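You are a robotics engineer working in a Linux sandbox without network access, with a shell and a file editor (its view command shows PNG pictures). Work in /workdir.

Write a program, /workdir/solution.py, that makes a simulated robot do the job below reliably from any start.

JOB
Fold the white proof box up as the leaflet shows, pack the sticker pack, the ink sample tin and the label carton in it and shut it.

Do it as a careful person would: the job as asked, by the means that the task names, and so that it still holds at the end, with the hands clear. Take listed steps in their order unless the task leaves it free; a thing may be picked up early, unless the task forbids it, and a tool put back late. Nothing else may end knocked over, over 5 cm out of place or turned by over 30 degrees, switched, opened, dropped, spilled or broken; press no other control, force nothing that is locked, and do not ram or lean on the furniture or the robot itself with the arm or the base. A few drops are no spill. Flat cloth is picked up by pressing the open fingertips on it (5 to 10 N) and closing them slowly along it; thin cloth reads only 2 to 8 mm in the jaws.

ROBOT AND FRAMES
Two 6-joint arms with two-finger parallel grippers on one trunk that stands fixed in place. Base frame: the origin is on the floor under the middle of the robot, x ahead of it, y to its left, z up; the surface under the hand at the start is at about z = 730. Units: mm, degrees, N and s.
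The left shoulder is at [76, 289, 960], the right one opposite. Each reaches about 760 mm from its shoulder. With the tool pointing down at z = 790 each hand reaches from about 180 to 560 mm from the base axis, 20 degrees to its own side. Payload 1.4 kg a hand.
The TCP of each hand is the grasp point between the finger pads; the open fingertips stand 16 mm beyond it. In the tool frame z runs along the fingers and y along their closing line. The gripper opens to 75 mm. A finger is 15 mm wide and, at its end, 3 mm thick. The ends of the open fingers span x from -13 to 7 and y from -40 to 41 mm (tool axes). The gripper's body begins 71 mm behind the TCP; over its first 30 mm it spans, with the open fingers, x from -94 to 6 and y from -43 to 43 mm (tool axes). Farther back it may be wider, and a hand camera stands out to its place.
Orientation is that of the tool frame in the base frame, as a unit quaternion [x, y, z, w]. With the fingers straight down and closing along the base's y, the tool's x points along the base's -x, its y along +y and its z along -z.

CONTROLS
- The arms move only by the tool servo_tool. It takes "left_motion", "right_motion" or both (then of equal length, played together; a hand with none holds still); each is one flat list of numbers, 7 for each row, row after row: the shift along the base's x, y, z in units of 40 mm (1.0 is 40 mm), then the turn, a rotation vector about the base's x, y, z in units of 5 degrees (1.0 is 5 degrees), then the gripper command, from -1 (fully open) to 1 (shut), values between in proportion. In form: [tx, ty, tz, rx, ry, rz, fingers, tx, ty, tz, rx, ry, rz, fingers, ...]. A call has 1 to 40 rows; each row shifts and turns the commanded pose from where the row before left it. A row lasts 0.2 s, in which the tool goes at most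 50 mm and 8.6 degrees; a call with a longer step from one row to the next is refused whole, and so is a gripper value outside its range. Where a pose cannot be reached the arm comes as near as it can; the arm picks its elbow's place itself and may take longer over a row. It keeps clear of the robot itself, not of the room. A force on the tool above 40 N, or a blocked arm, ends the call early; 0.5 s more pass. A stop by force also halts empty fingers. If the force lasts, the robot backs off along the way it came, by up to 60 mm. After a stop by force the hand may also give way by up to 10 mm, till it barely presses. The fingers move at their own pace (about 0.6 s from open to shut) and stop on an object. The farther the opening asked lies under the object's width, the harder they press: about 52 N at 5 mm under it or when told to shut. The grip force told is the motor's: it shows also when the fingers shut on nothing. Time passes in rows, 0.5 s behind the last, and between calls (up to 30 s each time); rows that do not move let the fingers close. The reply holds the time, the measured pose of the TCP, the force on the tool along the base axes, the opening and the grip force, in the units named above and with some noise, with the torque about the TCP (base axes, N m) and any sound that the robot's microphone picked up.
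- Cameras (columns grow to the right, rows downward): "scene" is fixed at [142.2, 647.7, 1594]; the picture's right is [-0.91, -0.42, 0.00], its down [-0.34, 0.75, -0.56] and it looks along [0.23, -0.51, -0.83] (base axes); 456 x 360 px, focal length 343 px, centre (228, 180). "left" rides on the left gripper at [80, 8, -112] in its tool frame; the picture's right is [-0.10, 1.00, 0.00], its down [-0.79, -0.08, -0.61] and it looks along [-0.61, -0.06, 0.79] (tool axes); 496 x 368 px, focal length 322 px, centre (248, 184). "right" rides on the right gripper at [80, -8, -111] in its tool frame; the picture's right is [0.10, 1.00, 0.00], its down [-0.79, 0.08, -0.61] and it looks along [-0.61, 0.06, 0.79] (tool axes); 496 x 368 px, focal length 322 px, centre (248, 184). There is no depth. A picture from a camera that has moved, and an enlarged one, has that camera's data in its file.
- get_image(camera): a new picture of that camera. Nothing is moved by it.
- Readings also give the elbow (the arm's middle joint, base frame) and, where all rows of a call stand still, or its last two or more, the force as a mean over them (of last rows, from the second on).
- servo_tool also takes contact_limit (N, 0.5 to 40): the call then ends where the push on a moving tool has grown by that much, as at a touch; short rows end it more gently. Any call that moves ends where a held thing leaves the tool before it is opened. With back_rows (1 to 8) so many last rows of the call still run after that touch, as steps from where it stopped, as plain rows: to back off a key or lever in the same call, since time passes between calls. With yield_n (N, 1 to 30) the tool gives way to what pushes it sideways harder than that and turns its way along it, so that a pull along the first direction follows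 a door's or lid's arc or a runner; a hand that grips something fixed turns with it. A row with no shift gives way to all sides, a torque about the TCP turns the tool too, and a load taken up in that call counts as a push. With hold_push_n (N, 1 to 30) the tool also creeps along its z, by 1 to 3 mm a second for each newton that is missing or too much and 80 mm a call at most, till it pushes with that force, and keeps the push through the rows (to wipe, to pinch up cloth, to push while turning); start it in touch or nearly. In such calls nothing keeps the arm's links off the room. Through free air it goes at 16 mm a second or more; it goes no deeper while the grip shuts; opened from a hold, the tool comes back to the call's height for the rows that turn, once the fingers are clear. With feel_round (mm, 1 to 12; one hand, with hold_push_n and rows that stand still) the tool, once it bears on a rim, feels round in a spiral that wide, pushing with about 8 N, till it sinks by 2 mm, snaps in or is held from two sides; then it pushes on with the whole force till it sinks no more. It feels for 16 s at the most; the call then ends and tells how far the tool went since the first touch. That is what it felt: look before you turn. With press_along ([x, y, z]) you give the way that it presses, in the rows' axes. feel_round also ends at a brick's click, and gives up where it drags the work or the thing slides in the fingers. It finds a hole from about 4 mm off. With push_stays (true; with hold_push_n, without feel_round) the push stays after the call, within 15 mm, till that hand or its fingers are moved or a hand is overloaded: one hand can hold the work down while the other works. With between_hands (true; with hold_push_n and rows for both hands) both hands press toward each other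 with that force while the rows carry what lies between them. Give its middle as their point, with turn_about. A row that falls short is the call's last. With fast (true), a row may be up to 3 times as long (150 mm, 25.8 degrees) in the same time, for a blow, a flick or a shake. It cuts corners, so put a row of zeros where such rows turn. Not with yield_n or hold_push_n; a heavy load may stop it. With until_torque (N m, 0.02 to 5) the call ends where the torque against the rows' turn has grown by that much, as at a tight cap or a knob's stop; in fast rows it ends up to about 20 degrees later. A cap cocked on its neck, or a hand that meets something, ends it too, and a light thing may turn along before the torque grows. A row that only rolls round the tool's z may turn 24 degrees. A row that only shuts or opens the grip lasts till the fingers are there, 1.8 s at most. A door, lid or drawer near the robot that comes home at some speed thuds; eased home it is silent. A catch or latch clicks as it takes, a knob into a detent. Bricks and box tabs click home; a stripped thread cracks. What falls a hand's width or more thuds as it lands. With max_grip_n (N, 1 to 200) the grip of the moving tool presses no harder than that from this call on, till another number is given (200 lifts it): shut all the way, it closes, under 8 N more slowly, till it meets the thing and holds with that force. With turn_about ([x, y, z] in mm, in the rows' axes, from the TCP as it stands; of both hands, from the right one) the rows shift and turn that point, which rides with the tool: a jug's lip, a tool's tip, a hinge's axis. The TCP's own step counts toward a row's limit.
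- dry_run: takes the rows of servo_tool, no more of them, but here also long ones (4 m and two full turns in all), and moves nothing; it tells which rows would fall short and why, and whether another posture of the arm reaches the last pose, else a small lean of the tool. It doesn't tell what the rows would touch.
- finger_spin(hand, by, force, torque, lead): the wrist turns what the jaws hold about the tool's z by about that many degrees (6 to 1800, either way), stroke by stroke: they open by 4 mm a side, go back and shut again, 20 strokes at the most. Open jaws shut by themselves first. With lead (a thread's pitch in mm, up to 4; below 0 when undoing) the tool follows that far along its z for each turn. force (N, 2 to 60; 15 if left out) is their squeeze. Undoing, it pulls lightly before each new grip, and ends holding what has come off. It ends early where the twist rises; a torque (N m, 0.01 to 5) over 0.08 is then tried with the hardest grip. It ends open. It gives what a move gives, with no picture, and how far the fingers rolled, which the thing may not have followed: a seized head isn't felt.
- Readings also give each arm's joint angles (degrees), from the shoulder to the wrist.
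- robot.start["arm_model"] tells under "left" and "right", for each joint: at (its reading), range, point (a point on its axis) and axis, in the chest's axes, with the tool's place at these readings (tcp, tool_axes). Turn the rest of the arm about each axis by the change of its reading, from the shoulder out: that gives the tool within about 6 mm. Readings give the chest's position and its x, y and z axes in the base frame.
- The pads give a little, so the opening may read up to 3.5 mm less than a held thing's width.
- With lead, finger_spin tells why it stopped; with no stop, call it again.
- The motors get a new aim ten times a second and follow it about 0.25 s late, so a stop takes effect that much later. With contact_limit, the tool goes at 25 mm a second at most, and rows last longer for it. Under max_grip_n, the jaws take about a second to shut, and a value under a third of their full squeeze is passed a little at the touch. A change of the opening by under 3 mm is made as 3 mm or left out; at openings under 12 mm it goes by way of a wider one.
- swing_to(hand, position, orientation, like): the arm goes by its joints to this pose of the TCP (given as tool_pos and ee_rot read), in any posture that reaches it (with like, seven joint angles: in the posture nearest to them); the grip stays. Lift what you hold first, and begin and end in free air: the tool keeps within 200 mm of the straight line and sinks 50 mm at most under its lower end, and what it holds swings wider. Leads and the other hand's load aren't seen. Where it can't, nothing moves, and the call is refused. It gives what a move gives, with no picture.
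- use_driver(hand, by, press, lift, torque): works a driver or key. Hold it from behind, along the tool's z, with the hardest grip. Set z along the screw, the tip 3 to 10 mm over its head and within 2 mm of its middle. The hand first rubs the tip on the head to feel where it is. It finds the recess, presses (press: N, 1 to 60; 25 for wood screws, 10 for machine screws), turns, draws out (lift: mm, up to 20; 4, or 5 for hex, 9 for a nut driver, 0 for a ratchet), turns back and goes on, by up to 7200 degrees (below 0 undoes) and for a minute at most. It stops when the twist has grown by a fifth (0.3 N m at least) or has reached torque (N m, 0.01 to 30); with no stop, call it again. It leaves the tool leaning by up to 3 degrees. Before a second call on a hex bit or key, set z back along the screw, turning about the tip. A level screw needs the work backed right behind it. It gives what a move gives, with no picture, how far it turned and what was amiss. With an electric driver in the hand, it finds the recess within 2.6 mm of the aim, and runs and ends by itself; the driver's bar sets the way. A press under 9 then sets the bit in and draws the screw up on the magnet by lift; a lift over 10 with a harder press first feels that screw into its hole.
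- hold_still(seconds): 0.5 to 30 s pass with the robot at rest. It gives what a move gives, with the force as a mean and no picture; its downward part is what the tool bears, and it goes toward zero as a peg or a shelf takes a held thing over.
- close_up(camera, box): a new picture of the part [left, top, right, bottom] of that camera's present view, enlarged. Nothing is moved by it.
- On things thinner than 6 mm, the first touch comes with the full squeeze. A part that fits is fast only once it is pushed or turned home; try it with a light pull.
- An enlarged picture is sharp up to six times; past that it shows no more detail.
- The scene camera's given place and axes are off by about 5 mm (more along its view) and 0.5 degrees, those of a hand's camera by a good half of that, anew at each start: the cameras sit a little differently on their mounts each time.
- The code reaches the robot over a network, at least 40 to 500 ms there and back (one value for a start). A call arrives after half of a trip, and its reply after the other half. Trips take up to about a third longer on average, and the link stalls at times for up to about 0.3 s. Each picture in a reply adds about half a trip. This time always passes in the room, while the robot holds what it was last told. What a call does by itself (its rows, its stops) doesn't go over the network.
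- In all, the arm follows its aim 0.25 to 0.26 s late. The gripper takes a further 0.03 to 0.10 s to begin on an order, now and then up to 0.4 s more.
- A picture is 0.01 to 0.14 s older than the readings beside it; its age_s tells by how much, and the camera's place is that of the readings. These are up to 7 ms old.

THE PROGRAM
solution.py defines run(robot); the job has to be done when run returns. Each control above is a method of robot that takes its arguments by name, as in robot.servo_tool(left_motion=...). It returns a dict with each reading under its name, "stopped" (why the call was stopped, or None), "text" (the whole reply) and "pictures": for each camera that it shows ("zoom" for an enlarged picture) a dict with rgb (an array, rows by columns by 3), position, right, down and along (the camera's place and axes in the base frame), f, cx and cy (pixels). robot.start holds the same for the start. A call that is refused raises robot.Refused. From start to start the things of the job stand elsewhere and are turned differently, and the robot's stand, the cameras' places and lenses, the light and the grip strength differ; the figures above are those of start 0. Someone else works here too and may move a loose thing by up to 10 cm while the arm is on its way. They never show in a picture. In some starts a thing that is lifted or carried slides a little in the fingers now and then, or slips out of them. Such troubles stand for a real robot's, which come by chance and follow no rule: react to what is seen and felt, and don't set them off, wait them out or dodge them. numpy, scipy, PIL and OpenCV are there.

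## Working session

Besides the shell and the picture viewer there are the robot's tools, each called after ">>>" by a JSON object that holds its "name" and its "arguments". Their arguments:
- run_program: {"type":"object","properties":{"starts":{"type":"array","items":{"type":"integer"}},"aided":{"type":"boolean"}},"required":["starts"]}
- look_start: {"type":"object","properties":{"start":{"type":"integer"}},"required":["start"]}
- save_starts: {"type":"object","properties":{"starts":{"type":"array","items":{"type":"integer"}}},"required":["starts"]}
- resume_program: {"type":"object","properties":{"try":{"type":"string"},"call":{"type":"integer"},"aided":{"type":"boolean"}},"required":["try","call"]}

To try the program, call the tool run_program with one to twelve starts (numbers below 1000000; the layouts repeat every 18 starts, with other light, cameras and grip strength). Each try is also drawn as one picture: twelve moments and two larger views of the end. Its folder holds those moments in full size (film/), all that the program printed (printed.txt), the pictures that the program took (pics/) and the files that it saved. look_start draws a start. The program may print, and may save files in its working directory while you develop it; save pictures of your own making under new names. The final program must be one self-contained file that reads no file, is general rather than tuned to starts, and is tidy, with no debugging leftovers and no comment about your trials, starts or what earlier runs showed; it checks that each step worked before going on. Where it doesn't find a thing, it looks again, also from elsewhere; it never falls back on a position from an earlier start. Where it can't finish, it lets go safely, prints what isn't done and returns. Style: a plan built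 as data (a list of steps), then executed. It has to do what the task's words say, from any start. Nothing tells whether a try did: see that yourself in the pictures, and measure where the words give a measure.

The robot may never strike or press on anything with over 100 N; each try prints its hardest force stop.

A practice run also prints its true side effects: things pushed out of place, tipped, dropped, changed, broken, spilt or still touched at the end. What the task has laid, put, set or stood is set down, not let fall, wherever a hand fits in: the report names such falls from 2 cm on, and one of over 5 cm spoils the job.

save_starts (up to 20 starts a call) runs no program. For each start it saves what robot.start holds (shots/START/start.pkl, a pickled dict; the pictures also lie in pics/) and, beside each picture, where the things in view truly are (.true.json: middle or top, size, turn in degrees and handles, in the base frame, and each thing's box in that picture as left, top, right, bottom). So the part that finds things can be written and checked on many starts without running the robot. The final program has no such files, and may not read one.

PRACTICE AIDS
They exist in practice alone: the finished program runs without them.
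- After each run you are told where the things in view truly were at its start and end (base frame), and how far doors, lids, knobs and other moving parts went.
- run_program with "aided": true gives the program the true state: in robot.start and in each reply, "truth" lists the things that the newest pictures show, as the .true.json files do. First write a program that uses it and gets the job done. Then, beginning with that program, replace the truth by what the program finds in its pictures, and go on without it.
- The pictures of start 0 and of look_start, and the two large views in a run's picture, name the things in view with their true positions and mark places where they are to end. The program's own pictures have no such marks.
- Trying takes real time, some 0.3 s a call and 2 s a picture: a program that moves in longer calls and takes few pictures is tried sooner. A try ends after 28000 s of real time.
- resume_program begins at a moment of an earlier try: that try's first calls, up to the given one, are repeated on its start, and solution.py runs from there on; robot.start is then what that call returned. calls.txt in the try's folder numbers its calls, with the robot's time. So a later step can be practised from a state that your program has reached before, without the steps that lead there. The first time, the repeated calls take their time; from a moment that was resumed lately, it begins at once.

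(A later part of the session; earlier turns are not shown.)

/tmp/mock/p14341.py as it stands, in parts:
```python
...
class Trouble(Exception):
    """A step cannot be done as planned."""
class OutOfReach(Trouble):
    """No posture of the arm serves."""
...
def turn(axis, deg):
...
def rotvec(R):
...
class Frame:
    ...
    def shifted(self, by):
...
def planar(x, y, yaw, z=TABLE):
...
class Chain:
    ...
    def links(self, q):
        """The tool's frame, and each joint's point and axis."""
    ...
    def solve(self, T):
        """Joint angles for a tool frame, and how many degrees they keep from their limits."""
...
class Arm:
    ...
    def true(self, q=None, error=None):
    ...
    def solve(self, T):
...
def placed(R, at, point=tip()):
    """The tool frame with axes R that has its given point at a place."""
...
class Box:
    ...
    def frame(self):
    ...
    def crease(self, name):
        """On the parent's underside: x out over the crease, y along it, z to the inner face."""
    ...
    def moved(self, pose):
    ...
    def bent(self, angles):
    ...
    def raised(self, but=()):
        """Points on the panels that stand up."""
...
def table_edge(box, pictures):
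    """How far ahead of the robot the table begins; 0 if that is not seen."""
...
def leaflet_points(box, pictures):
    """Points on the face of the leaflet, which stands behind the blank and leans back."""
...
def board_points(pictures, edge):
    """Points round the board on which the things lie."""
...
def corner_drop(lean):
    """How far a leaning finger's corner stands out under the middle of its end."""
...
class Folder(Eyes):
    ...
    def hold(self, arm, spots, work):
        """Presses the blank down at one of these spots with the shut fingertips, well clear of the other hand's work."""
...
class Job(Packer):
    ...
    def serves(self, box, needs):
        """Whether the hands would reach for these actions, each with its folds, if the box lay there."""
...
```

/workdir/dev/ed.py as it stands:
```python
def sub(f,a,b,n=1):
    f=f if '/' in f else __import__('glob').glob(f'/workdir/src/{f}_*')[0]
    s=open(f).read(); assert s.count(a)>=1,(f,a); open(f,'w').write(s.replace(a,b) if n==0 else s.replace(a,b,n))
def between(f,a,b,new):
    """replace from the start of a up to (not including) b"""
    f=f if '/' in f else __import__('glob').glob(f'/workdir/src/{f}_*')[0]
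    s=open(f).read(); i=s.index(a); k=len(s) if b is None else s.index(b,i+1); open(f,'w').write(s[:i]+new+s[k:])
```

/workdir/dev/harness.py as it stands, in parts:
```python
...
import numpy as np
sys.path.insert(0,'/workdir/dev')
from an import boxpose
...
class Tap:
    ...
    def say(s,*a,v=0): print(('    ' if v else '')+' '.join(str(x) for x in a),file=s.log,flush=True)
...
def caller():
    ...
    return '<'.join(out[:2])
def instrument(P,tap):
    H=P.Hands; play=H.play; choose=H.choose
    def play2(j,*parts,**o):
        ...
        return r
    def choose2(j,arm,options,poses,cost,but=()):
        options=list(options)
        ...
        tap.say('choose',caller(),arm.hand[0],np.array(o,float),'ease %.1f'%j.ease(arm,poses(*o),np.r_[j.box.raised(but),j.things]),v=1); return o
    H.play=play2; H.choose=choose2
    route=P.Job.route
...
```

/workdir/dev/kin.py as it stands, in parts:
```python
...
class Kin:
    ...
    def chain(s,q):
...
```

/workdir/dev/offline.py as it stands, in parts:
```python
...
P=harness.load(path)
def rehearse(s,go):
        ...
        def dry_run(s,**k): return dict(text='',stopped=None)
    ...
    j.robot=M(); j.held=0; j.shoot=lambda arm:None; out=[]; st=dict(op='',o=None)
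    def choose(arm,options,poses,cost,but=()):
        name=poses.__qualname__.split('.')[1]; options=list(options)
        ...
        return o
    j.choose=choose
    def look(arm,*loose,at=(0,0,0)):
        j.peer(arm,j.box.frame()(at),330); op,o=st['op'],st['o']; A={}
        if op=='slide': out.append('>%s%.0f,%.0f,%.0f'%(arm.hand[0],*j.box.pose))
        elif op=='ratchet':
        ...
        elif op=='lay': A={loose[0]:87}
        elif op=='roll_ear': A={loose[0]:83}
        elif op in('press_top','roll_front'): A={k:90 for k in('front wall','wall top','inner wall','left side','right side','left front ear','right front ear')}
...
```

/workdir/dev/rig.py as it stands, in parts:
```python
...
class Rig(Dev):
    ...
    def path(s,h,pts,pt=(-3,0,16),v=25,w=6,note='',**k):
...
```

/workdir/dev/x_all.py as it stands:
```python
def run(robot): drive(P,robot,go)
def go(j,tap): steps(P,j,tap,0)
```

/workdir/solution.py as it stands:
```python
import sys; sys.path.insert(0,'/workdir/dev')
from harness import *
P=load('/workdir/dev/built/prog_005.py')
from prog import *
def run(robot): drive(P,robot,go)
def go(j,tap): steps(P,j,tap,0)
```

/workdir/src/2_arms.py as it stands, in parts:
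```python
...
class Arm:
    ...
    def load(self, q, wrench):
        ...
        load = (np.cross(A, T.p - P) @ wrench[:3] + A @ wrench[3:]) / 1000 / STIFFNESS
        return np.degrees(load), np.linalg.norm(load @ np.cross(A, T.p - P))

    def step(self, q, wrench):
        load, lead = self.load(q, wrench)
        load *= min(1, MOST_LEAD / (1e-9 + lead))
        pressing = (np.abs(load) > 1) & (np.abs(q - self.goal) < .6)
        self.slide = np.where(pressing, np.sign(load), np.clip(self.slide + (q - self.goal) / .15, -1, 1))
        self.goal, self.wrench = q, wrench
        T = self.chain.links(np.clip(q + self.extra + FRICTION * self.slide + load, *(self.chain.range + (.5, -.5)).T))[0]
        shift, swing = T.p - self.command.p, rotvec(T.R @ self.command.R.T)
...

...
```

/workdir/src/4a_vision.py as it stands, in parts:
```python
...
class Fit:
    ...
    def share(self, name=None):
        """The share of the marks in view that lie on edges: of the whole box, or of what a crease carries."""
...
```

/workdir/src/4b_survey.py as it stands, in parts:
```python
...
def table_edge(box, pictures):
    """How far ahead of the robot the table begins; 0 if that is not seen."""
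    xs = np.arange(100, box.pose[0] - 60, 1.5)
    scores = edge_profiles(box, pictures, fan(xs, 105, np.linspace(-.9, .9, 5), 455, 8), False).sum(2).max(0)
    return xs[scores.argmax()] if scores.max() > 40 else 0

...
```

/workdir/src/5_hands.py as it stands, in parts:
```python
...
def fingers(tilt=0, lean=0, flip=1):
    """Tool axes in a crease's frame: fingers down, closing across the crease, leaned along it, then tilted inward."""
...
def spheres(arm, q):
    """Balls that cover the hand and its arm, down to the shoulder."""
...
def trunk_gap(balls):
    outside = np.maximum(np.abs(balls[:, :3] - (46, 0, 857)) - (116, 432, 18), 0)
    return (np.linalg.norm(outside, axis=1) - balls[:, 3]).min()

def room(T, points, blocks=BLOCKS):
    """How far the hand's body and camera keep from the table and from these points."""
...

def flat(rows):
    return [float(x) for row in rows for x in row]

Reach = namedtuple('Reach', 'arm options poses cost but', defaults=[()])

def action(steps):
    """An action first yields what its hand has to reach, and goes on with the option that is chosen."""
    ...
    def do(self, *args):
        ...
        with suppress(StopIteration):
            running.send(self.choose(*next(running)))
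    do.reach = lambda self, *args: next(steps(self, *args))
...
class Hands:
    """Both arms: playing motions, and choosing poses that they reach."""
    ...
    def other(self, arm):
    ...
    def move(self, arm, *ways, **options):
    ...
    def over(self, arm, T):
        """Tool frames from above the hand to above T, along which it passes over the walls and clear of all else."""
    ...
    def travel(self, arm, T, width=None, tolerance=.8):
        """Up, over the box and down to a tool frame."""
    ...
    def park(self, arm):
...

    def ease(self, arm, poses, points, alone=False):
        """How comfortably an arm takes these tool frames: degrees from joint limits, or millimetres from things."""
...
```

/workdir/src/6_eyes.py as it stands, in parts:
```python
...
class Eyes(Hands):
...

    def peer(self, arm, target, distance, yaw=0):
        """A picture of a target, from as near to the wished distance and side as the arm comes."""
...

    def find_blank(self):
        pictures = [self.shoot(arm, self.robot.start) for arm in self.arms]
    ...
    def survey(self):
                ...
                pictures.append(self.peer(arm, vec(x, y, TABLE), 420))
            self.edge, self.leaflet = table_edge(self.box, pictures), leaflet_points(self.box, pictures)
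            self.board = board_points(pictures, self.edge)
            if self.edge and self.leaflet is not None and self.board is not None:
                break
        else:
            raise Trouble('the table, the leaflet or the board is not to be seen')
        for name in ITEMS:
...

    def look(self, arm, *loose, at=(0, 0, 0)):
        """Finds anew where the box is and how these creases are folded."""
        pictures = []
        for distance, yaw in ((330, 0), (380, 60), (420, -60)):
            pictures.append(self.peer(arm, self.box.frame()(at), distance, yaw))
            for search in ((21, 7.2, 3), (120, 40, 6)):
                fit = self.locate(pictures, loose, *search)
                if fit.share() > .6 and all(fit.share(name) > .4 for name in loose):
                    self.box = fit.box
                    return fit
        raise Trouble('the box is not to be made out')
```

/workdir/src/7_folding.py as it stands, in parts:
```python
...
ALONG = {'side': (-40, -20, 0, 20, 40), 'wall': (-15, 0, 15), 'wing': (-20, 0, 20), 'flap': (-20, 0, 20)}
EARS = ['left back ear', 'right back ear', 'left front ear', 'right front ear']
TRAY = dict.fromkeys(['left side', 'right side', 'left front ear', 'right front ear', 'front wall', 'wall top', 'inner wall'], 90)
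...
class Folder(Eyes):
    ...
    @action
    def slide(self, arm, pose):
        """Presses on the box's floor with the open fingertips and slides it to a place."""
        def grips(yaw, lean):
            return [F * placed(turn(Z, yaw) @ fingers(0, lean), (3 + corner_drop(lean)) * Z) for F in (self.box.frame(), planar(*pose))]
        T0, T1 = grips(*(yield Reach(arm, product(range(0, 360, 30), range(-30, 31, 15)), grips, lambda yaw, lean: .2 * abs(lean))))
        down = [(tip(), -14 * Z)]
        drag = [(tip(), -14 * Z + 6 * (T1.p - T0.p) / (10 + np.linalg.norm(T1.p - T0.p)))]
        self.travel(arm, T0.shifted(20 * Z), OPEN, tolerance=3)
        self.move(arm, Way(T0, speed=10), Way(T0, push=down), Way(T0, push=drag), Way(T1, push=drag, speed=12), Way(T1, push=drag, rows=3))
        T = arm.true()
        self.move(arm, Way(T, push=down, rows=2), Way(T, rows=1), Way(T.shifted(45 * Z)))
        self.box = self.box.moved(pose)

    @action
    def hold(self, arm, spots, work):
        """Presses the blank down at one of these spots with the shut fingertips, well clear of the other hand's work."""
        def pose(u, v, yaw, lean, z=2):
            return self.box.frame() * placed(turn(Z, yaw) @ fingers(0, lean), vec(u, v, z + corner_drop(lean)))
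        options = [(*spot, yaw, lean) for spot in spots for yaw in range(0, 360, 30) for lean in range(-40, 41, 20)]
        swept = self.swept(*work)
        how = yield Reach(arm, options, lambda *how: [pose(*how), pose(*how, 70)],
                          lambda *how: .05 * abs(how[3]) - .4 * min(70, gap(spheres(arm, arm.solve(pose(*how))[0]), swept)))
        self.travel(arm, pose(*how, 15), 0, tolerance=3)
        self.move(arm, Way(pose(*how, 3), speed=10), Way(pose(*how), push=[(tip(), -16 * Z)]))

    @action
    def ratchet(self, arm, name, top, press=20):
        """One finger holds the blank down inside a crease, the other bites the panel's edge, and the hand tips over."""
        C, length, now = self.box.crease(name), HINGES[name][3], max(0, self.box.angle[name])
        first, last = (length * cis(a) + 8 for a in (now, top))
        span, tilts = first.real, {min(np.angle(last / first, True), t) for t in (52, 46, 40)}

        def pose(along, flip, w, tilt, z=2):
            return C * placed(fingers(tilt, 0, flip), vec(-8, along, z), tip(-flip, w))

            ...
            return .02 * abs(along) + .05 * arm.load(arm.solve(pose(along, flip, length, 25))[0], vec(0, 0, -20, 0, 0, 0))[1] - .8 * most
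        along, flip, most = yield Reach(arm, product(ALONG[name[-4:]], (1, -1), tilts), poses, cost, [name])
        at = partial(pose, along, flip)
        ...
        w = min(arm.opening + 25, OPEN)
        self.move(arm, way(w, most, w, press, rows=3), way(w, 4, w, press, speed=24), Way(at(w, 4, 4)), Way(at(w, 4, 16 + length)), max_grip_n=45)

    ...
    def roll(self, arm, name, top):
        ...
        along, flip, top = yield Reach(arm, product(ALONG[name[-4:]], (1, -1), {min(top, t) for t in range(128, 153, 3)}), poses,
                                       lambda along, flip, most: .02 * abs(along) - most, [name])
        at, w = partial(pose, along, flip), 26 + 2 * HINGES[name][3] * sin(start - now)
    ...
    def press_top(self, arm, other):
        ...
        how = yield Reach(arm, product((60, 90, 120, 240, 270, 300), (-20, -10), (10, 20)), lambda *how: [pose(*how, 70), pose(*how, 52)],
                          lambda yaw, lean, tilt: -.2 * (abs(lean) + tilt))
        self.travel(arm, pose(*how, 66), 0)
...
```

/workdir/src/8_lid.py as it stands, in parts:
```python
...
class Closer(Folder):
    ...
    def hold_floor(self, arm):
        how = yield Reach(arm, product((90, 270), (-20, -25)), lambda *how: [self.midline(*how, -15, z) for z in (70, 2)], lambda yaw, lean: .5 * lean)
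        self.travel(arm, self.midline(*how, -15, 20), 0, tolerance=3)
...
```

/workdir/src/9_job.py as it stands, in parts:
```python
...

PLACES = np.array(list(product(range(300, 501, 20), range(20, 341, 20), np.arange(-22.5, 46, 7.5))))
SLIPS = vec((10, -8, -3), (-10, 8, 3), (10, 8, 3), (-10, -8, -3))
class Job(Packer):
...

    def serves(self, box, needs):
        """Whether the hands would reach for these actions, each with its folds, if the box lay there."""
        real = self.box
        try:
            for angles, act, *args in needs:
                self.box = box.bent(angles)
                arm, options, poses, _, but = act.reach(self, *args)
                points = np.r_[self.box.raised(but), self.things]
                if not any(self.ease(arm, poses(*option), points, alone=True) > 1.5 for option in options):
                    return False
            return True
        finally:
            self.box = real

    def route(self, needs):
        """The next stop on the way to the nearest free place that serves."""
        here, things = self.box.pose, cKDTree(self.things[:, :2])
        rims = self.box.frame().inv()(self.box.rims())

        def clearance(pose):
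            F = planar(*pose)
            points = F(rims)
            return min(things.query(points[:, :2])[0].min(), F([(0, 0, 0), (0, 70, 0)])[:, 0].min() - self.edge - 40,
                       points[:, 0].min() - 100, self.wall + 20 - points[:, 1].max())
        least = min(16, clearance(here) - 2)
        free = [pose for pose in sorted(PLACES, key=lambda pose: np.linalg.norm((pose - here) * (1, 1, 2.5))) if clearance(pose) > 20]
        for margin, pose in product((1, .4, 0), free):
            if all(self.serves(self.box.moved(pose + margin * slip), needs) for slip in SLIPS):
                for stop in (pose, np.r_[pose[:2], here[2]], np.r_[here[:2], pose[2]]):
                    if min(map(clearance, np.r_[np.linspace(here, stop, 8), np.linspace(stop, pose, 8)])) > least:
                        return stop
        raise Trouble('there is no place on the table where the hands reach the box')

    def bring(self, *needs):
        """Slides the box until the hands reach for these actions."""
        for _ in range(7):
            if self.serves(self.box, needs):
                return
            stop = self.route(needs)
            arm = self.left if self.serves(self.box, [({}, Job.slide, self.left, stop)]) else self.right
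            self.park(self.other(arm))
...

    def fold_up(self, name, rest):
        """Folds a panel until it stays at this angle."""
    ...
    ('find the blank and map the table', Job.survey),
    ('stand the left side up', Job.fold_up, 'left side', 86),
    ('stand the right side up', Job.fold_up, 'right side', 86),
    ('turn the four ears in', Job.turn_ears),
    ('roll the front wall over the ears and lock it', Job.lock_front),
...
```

```bash
cd /workdir; python3 - <<'E'
import sys; sys.path.insert(0,'/workdir/dev')
from ed import *
sub('2','''    def step(self, q, wrench):
        load, lead = self.load(q, wrench)
        load *= min(1, MOST_LEAD / (1e-9 + lead))
''','''    def within_limits(self, q):
        return np.clip(q, *(self.chain.range + (.5, -.5)).T)

    def pressing(self, q, force):
        """The joints' aim for a downward force."""
        return self.within_limits(q + self.load(q, vec(0, 0, -force, 0, 0, 0))[0])

    def step(self, q, wrench):
        load = self.load(q, wrench)[0]
''')
sub('2','''        return np.degrees(load), np.linalg.norm(load @ np.cross(A, T.p - P))''','''        lead = np.linalg.norm(load @ np.cross(A, T.p - P))
        return np.degrees(load) * min(1, MOST_LEAD / (1e-9 + lead)), lead''')
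sub('2','''self.chain.links(np.clip(q + self.extra + FRICTION * self.slide + load, *(self.chain.range + (.5, -.5)).T))[0]''','''self.chain.links(self.within_limits(q + self.extra + FRICTION * self.slide + load))[0]''')
sub('5',"""Reach = namedtuple('Reach', 'arm options poses cost but', defaults=[()])""","""# What a hand has to reach: the options, each option's tool frames and cost, the panels that it may touch, and how hard it presses down.
Reach = namedtuple('Reach', 'arm options poses cost but press', defaults=[(), 0])""")
sub('5',"running.send(self.choose(*next(running)))","running.send(self.choose(next(running)))")
sub('5',"""    return (np.linalg.norm(outside, axis=1) - balls[:, 3]).min()""","""    return (np.linalg.norm(outside, axis=1) - balls[:, 3]).min() - 20""")
sub('5','''def flat(rows):''','''def aims(arm, poses, press):
    """The joints' aims while the hand presses down at the lowest of these tool frames."""
    heights = [T(tip())[2] for T in poses]
    return [arm.pressing(arm.solve(T)[0], press) for T, z in zip(poses, heights) if press and z < min(heights) + 35]


def flat(rows):''')
between('5','    def ease(self',None,'''    def ease(self, arm, poses, points, press=0, alone=False):
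        """How comfortably an arm takes these tool frames: degrees from joint limits, or millimetres from things."""
        worst, postures = 12, []
        for T in poses:
            q, margin = arm.solve(T)
            x, _, z = T(tip())
            worst = min(worst, margin, x - self.edge + 12 if z < TABLE + 7 else 99)
            if worst < 0:
                return worst - 20
            postures.append(q)
        worst = min(worst, *(room(T, points) - 3 for T in poses))
        beside = spheres(self.other(arm), self.other(arm).q)
        for q in postures + aims(arm, poses, press):
            if worst > 0:
                balls = spheres(arm, q)
                free = min(trunk_gap(balls[:-2]), gap(balls[:len(HULL)], balls[-5:]), self.wall - (balls[:, 1] + balls[:, 3]).max())
                worst = min(worst, free / 2, 99 if alone else gap(balls, beside) / 2)
        return worst

    def passes(self, arm, poses, press=0):
        """Asks the robot whether it would go over to these tool frames and through them."""
        rows, last = [], arm.command
        for q in [arm.solve(T)[0] for T in (*self.over(arm, poses[0]), *poses)] + aims(arm, poses, press):
            T = arm.chain.links(q)[0]
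            rows.append([*(T.p - last.p) / 40, *rotvec(T.R @ last.R.T) / 5, 0])
            last = T
        try:
            return 'would fall short' not in self.robot.dry_run(**{arm.hand + '_motion': flat(rows)})['text']
        except self.robot.Refused:
            return False

    def rated(self, reach, alone):
        """Each option with its ease."""
        points = np.r_[self.box.raised(reach.but), self.things]
        return ((option, self.ease(reach.arm, reach.poses(*option), points, reach.press, alone)) for option in reach.options)

    def ranked(self, reach, alone=False):
        """The options whose tool frames can be taken, the best first."""
        costs = {option: reach.cost(*option) - ease for option, ease in self.rated(reach, alone) if ease > .5}
        return sorted(costs, key=costs.get)

    def choose(self, reach):
        for option in self.ranked(reach)[:12]:
            if self.passes(reach.arm, reach.poses(*option), reach.press):
                return option
        raise OutOfReach(f'the {reach.arm.hand} hand does not reach')

    def swept(self, act, arm, *args):
        """Balls that cover the arm throughout an action."""
        reach = act.reach(self, arm, *args)
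        frames = [T for option in self.ranked(reach, alone=True)[:1] for T in reach.poses(*option)]
        return np.concatenate([spheres(arm, arm.q), *(spheres(arm, arm.solve(T)[0]) for T in frames)])
''')
# eyes
between('6','    def peer(','    def find_blank','''    def peer(self, arm, target, distance, side=0, slant=10):
        """A picture of a target, from as near to the wished distance, side and slant as the arm comes."""
        def cost(far, yaw, pitch, lean):
            return .05 * abs(far - distance) + .1 * (abs(yaw - side) + abs(lean)) + .2 * abs(pitch - slant)
        options = product((distance, .85 * distance), (side - 30, side, side + 30), range(-20, 41, 15), (-20, 0, 20))
        how = self.choose(Reach(arm, options, lambda *how: [viewpoint(arm, target, *how)], cost))
        return self.view(arm, viewpoint(arm, target, *how))

''')
between('6','    def look(',None,'''    def look(self, arm, *loose, at=(0, 0, 0)):
        """Finds anew where the box is and how these creases are folded."""
        pictures = []
        for view in VIEWS:
            pictures.append(self.peer(arm, self.box.frame()(at), *view))
            for search in ((21, 7.2, 3), (120, 40, 6)) if len(pictures) > bool(loose) else ():
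                fit = self.locate(pictures, loose, *search)
                if fit.share() > .6 and all(fit.share(name) > .45 for name in loose):
                    self.box = fit.box
                    return fit
        raise Trouble('the box is not to be made out')
''')
sub('6',"SIGHT = ","VIEWS = [(330, 0, 15), (300, 40, 40), (380, -60, 10), (420, 90, 10)]      # distance, side and slant of the looks at the box\nSIGHT = ")
sub('6','''            self.edge, self.leaflet = table_edge(self.box, pictures), leaflet_points(self.box, pictures)
            self.board = board_points(pictures, self.edge)
            if self.edge and self.leaflet is not None and self.board is not None:
                break
        else:
            raise Trouble('the table, the leaflet or the board is not to be seen')''','''            self.edge, self.leaflet = table_edge(self.box, pictures), leaflet_points(self.box, pictures)
            self.board = board_points(pictures, self.edge)
            if self.leaflet is not None and self.board is not None:
                break
        else:
            raise Trouble('the leaflet or the board is not to be seen')''')
sub('4b','''"""How far ahead of the robot the table begins; 0 if that is not seen."""''','''"""How far ahead of the robot the table begins; where the trunk hides that, the table is known only under the blank's floor."""''')
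sub('4b',"if scores.max() > 40 else 0","if scores.max() > 30 else box.pose[0] - 110")
# folding
between('7','    @action\n    def slide','    @action\n    def hold(','''    @action
    def slide(self, arm, pose):
        """Presses on the box's floor with the open fingertips and slides it to a place, without turning it."""
        def grips(yaw, lean):
            return [F * placed(turn(Z, yaw) @ fingers(0, lean), (3 + corner_drop(lean)) * Z) for F in (self.box.frame(), planar(*pose))]
        T0, T1 = grips(*(yield Reach(arm, product(range(0, 360, 30), range(-30, 31, 15)), grips, lambda yaw, lean: .2 * abs(lean), press=14)))
        down = [(tip(), -14 * Z)]
        drag = [(tip(), -14 * Z + 6 * (T1.p - T0.p) / (10 + np.linalg.norm(T1.p - T0.p)))]
        self.travel(arm, T0.shifted(20 * Z), OPEN, tolerance=3)
        self.move(arm, Way(T0, speed=10), Way(T0, push=down), Way(T0, push=drag), Way(T1, push=drag, speed=12), Way(T1, push=drag, rows=3))
        T = arm.true()
        self.move(arm, Way(T, push=down, rows=2), Way(T, rows=1), Way(T.shifted(45 * Z)))
        self.box = self.box.moved(pose)

    def handles(self):
        return [name for name in SIDES if self.box.angle[name] > 48]

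    @action
    def carry(self, arm, pose):
        """Takes a standing side by its faces, and slides and turns the box to a place."""
        def grip(box, side, along, flip, lean, r=32):
            angle = box.angle[SIDES[side]]
            return box.crease(SIDES[side]) * placed(fingers(angle - 90, lean, flip), vec(r * cos(angle), along, MID + r * sin(angle)))

        def poses(*how):
            return [grip(box, *how, r) for box in (self.box, self.box.moved(pose)) for r in (70, 32)]
        options = product(map(SIDES.index, self.handles()), (0, -25, 25), (1, -1), (0, -20, 20))
        above, T0, after, T1 = poses(*(yield Reach(arm, options, poses, lambda side, along, flip, lean: .1 * (abs(along) + abs(lean)))))
        self.travel(arm, above, 26, tolerance=2)
        self.move(arm, Way(T0, speed=15), Way(None, 0, rows=5), max_grip_n=30)
        self.move(arm, Way(T1.shifted(Z), speed=12), Way(None, rows=2), Way(None, 24, rows=4), Way(after))
        self.box = self.box.moved(pose)

''')
sub('7',"EARS = [","SIDES = ['left side', 'right side']\nEARS = [")
sub('7',"swept)))\n        self.travel(arm, pose(*how, 15)","swept)), press=16)\n        self.travel(arm, pose(*how, 15)")
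sub('7',"product(ALONG[name[-4:]], (1, -1), tilts), poses, cost, [name])","product(ALONG[name[-4:]], (1, -1), tilts), poses, cost, [name], press + 4)")
sub('7',"lambda along, flip, most: .02 * abs(along) - most, [name])","lambda along, flip, most: .02 * abs(along) - most, [name], 10)")
sub('7',"                                  cost, [name])","                                  cost, [name], 24)")
sub('7',"lambda yaw, lean, tilt: -.2 * (abs(lean) + tilt))","lambda yaw, lean, tilt: -.2 * (abs(lean) + tilt), press=35)")
sub('7',"way(w, 4, w, press, speed=24), Way(at(w, 4, 4))","way(w, 6, w, 6, speed=24), Way(at(w, 6, 4))")
sub('7',"Way(at(w, 4, 16 + length)), max_grip_n=45)","Way(at(w, 6, 16 + length)), max_grip_n=45)")
sub('8',"lambda yaw, lean: .5 * lean)","lambda yaw, lean: .5 * lean, press=22)")
# job
between('9','    def serves(','    def fold_up','''    def serves(self, box, needs):
        """Whether the hands would reach for these actions, each with its folds, if the box lay there."""
        real = self.box
        try:
            for angles, act, *args in needs:
                self.box = box.bent(angles)
                if not any(ease > 1.5 for _, ease in self.rated(act.reach(self, *args), alone=True)):
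                    return False
            return True
        finally:
            self.box = real

    def route(self, needs):
        """The next stop on the way to the nearest free place that serves, or None."""
        here, things = self.box.pose, cKDTree(self.things[:, :2])
        rims = self.box.frame().inv()(self.box.rims())

        def clearance(pose):
            F = planar(*pose)
            points = F(rims)
            return min(things.query(points[:, :2])[0].min(), F([(0, 0, 0), (0, 70, 0)])[:, 0].min() - self.edge - 40,
                       points[:, 0].min() - 100, self.wall + 20 - points[:, 1].max())
        least = min(16, clearance(here) - 2)
        places = np.array([(*spot, yaw) for spot in SPOTS for yaw in (YAWS if self.handles() else here[2:])])
        free = [pose for pose in sorted(places, key=lambda pose: np.linalg.norm((pose - here) * (1, 1, 2.5))) if clearance(pose) > 20]
        for margin, pose in product((1, .4, 0), free):
            if all(self.serves(self.box.moved(pose + margin * slip), needs) for slip in SLIPS):
                for stop in (pose, np.r_[pose[:2], here[2]], np.r_[here[:2], pose[2]]):
                    if min(map(clearance, np.r_[np.linspace(here, stop, 8), np.linspace(stop, pose, 8)])) > least:
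                        return stop

    def bring(self, *needs):
        """Moves the box until the hands reach for these actions, or for as many of the first ones as they can anywhere."""
        for _ in range(8):
            if not needs:
                raise Trouble('there is no place on the table where the hands reach the box')
            if self.serves(self.box, needs):
                return
            stop, act = self.route(needs), Job.carry if self.handles() else Job.slide
            if stop is None:
                needs = needs[:-1]
                continue
            ways = ((arm, self.box.pose + part * (stop - self.box.pose)) for part in (1, .5) for arm in self.arms)
            arm, stop = next((way for way in ways if self.serves(self.box, [({}, act, *way)])), (self.left, stop))
            self.park(self.other(arm))
            act(self, arm, stop)
            self.look(arm)
        raise Trouble('the box does not come to where the hands reach it')

''')
sub('9',"PLACES = np.array(list(product(range(300, 501, 20), range(20, 341, 20), np.arange(-22.5, 46, 7.5))))","SPOTS, YAWS = list(product(range(300, 521, 20), range(0, 341, 20))), np.arange(-22.5, 46, 7.5)")
sub('9',"""    ('stand the left side up', Job.fold_up, 'left side', 86),
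    ('stand the right side up', Job.fold_up, 'right side', 86),""","""    ('stand the right side up', Job.fold_up, 'right side', 86),
    ('stand the left side up', Job.fold_up, 'left side', 86),""")
# dev tools
between('dev/harness.py','    def choose2','    H.play=play2','''    def choose2(j,reach):
        reach=reach._replace(options=list(reach.options)); arm,poses=reach.arm,reach.poses
        try: o=choose(j,reach)
        except P.Trouble: tap.say('  why',caller(),why(P,j,reach)); raise
        if not caller().startswith('peer'): tap.last=getattr(poses,'__qualname__','').split('.')[1]+str([round(float(v)) for v in o]).replace(' ','')
        tap.say('choose',caller(),arm.hand[0],np.array(o,float),'ease %.1f'%next(j.rated(reach._replace(options=[o]),False))[1],v=1); return o
''')
sub('dev/harness.py','def instrument(','''def why(P,j,reach):
    arm=reach.arm; pts=np.r_[j.box.raised(reach.but),j.things]; out=[]; beside=P.spheres(j.other(arm),j.other(arm).q)
    for o in reach.options:
        M=[]; Ts=reach.poses(*o)
        for T in Ts:
            q,m=arm.solve(T); S=P.spheres(arm,q); M.append([m,P.room(T,pts)-3,P.trunk_gap(S[:-2])/2,P.gap(S,beside)/2])
        for q in P.aims(arm,Ts,reach.press): S=P.spheres(arm,q); M.append([99,99,P.trunk_gap(S[:-2])/2,P.gap(S,beside)/2])
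        M=np.array(M); out.append((M.min(),o,M.min(0),M.argmin(0)))
    r=max(out,key=lambda r:r[0]); return f'{np.array(r[1],float)} ik,room,trunk,other {r[2]} {r[3]}'
def instrument(''')
between('dev/offline.py','    def choose(','    j.choose=choose','''    def choose(reach):
        name=reach.poses.__qualname__.split('.')[1]; reach=reach._replace(options=list(reach.options))
        try: o=P.Hands.choose(j,reach)
        except P.Trouble: out.append(f'WHY {name} '+harness.why(P,j,reach)); raise
        if name!='peer':
            st.update(op=name,o=o); e=next(j.rated(reach._replace(options=[o]),False))[1]
            if name not in('slide','carry'): out.append(name[:9]+(f'{o[-1]:.0f}' if name in('ratchet','roll') else str(o[:3]).replace(' ','') if name in('transfer',) else '')+(f'!{e:.0f}' if e<3 else ''))
        return o
''')
sub('dev/offline.py',"if op=='slide': out.append('>%s","if op in('slide','carry'): out.append(op[0]+'>%s")
sub('dev/offline.py',"j.peer(arm,j.box.frame()(at),330);","[j.peer(arm,j.box.frame()(at),*v) for v in P.VIEWS[:1+bool(loose)]];")
E
(python3 dev/offline.py 9 11 13 15 > /tmp/o1.txt 2>&1 &  python3 dev/offline.py 16 6 10 12 14 > /tmp/o2.txt 2>&1; wait); cat /tmp/o1.txt /tmp/o2.txt | sed 's/roll_ear //g; s/ratchet/R/g' | cut -c1-700
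```

```text
9 edge304 s>l380,280,-15 R52 R52 roll148!2 c>l400,280,-22 R46 R46 roll137!2 lay hold hold hold hold R37 c>l420,240,-8 hold roll_fron press_top c>l520,240,38 R40 R40 R40 roll134 lay c>l520,240,45 R52 R52 roll149 R40 R40 R40 roll104 c>l420,120,8 hold_floo lift_lid swing_lid stand_bac!3 transfer(0,-30,0) transfer(30,-30,8) transfer(0,-20,0) hold_fron close_lid press_lid 26s
11 edge187 R52 R52 roll143 c>l380,40,15 R52 R46 roll137!1 lay c>l400,120,-15 hold hold hold!3 hold WHY [ 1.  0. 88.] ik,room,trunk,other [ 7.6 60.  34.9 -2.3] [1 1 3 2] OutOfReach('the left hand does not reach')['try: o=P.Hands.choose(j,reach)', "raise OutOfReach(f'the {reach.arm.hand} hand does not reach')"] 14s
13 edge190 s>l340,100,-11 R52 R52 roll140 lay c>l380,140,-15 R40 R40 R40 roll134 lay hold hold hold roll_ear!2 hold!3 R37 c>l400,140,-8 hold roll_fron press_top R40 R40 R40 roll128 lay c>l380,140,0 R52 R52 roll149 R52 R52 roll104 c>l380,120,0 hold_floo lift_lid swing_lid stand_bac transfer(0,-20,0) transfer(330,-30,0) transfer(0,-20,0) hold_fron close_lid press_lid 21s
15 edge148 R46 R46 roll134 lay!2 c>l380,140,-15 R40 R40 R40 roll134 lay c>l400,220,-15 hold hold hold hold roll_ear!1 R37 hold roll_fron press_top c>l400,200,-8 R46!2 R46!2 roll128 lay c>l380,200,0 R52 R52 roll149 R52 R52 roll104 c>l380,120,0 hold_floo lift_lid swing_lid stand_bac transfer(180,-10,8) transfer(60,-30,0)!2 transfer(180,-20,0) hold_fron close_lid press_lid 29s
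16 edge301 s>l380,260,-12 R52 R52 roll148 c>l400,260,-22 R46 R46 roll140!2 lay hold hold hold roll_ear!2 hold R37 c>l400,240,-8 hold roll_fron press_top c>l400,180,-8 R46!2 R46!1 roll134!1 lay c>l380,160,0 R52 R52 roll149 R52 R52 roll104 c>l380,120,0 hold_floo lift_lid swing_lid stand_bac transfer(0,-20,0) transfer(60,-30,0)!2 transfer(0,-40,0) hold_fron close_lid press_lid 17s
6 edge152 R52 R52 roll148 c>l380,160,15 R46 R46 roll143!2 c>l400,240,8 hold hold hold!2 hold R37 hold roll_fron press_top R40 R40 R40 roll134 lay R52 R52 roll149!2 c>l400,200,8 R52 R52 roll104 c>l400,120,8 hold_floo lift_lid swing_lid stand_bac transfer(0,-20,0) transfer(180,-30,8) transfer(0,-20,0) hold_fron close_lid press_lid 19s
10 edge265 s>l360,140,3 R52 R52 roll148 c>l380,140,15 R46 R46 roll137!2 lay c>l400,140,-8 hold hold hold roll_ear!2 hold R37 hold roll_fron press_top R40 R40 R40 roll128 lay!2 c>l380,140,8 R52 R46 roll137 lay R52 R52 roll104 hold_floo lift_lid swing_lid!3 stand_bac!2 transfer(0,-10,8) transfer(90,-30,8) transfer(180,-20,0) hold_fron close_lid press_lid 19s
12 edge247 s>l420,160,36 R52 R52 roll148 R52 R52 roll140 lay c>l420,200,0 hold hold hold hold R37 hold roll_fron press_top R40 R40 R40 roll131 lay c>l400,200,8 R52 R52 roll149!3 R52 R52 roll104 c>l400,120,8 hold_floo lift_lid swing_lid stand_bac transfer(0,-20,0) transfer(180,-30,8) transfer(0,-20,0) hold_fron close_lid press_lid 25s
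14 edge308 s>l380,260,-13 R52 R52 roll148 c>l420,260,-22 R40 R40 R40 roll131 lay hold hold hold hold R37 c>l420,240,-8 hold roll_fron press_top c>l380,140,-15 R46!2 R46!1 roll134!2 lay c>l380,140,0 R52 R52 roll149 R52 R52 roll104 hold_floo lift_lid swing_lid stand_bac transfer(0,20,0) transfer(0,-30,8) draw_near transfer(0,-20,0) hold_fron close_lid press_lid 18s
```

```bash
cd /workdir; python3 build.py dev/x_all.py
```

```text
(no output)
```

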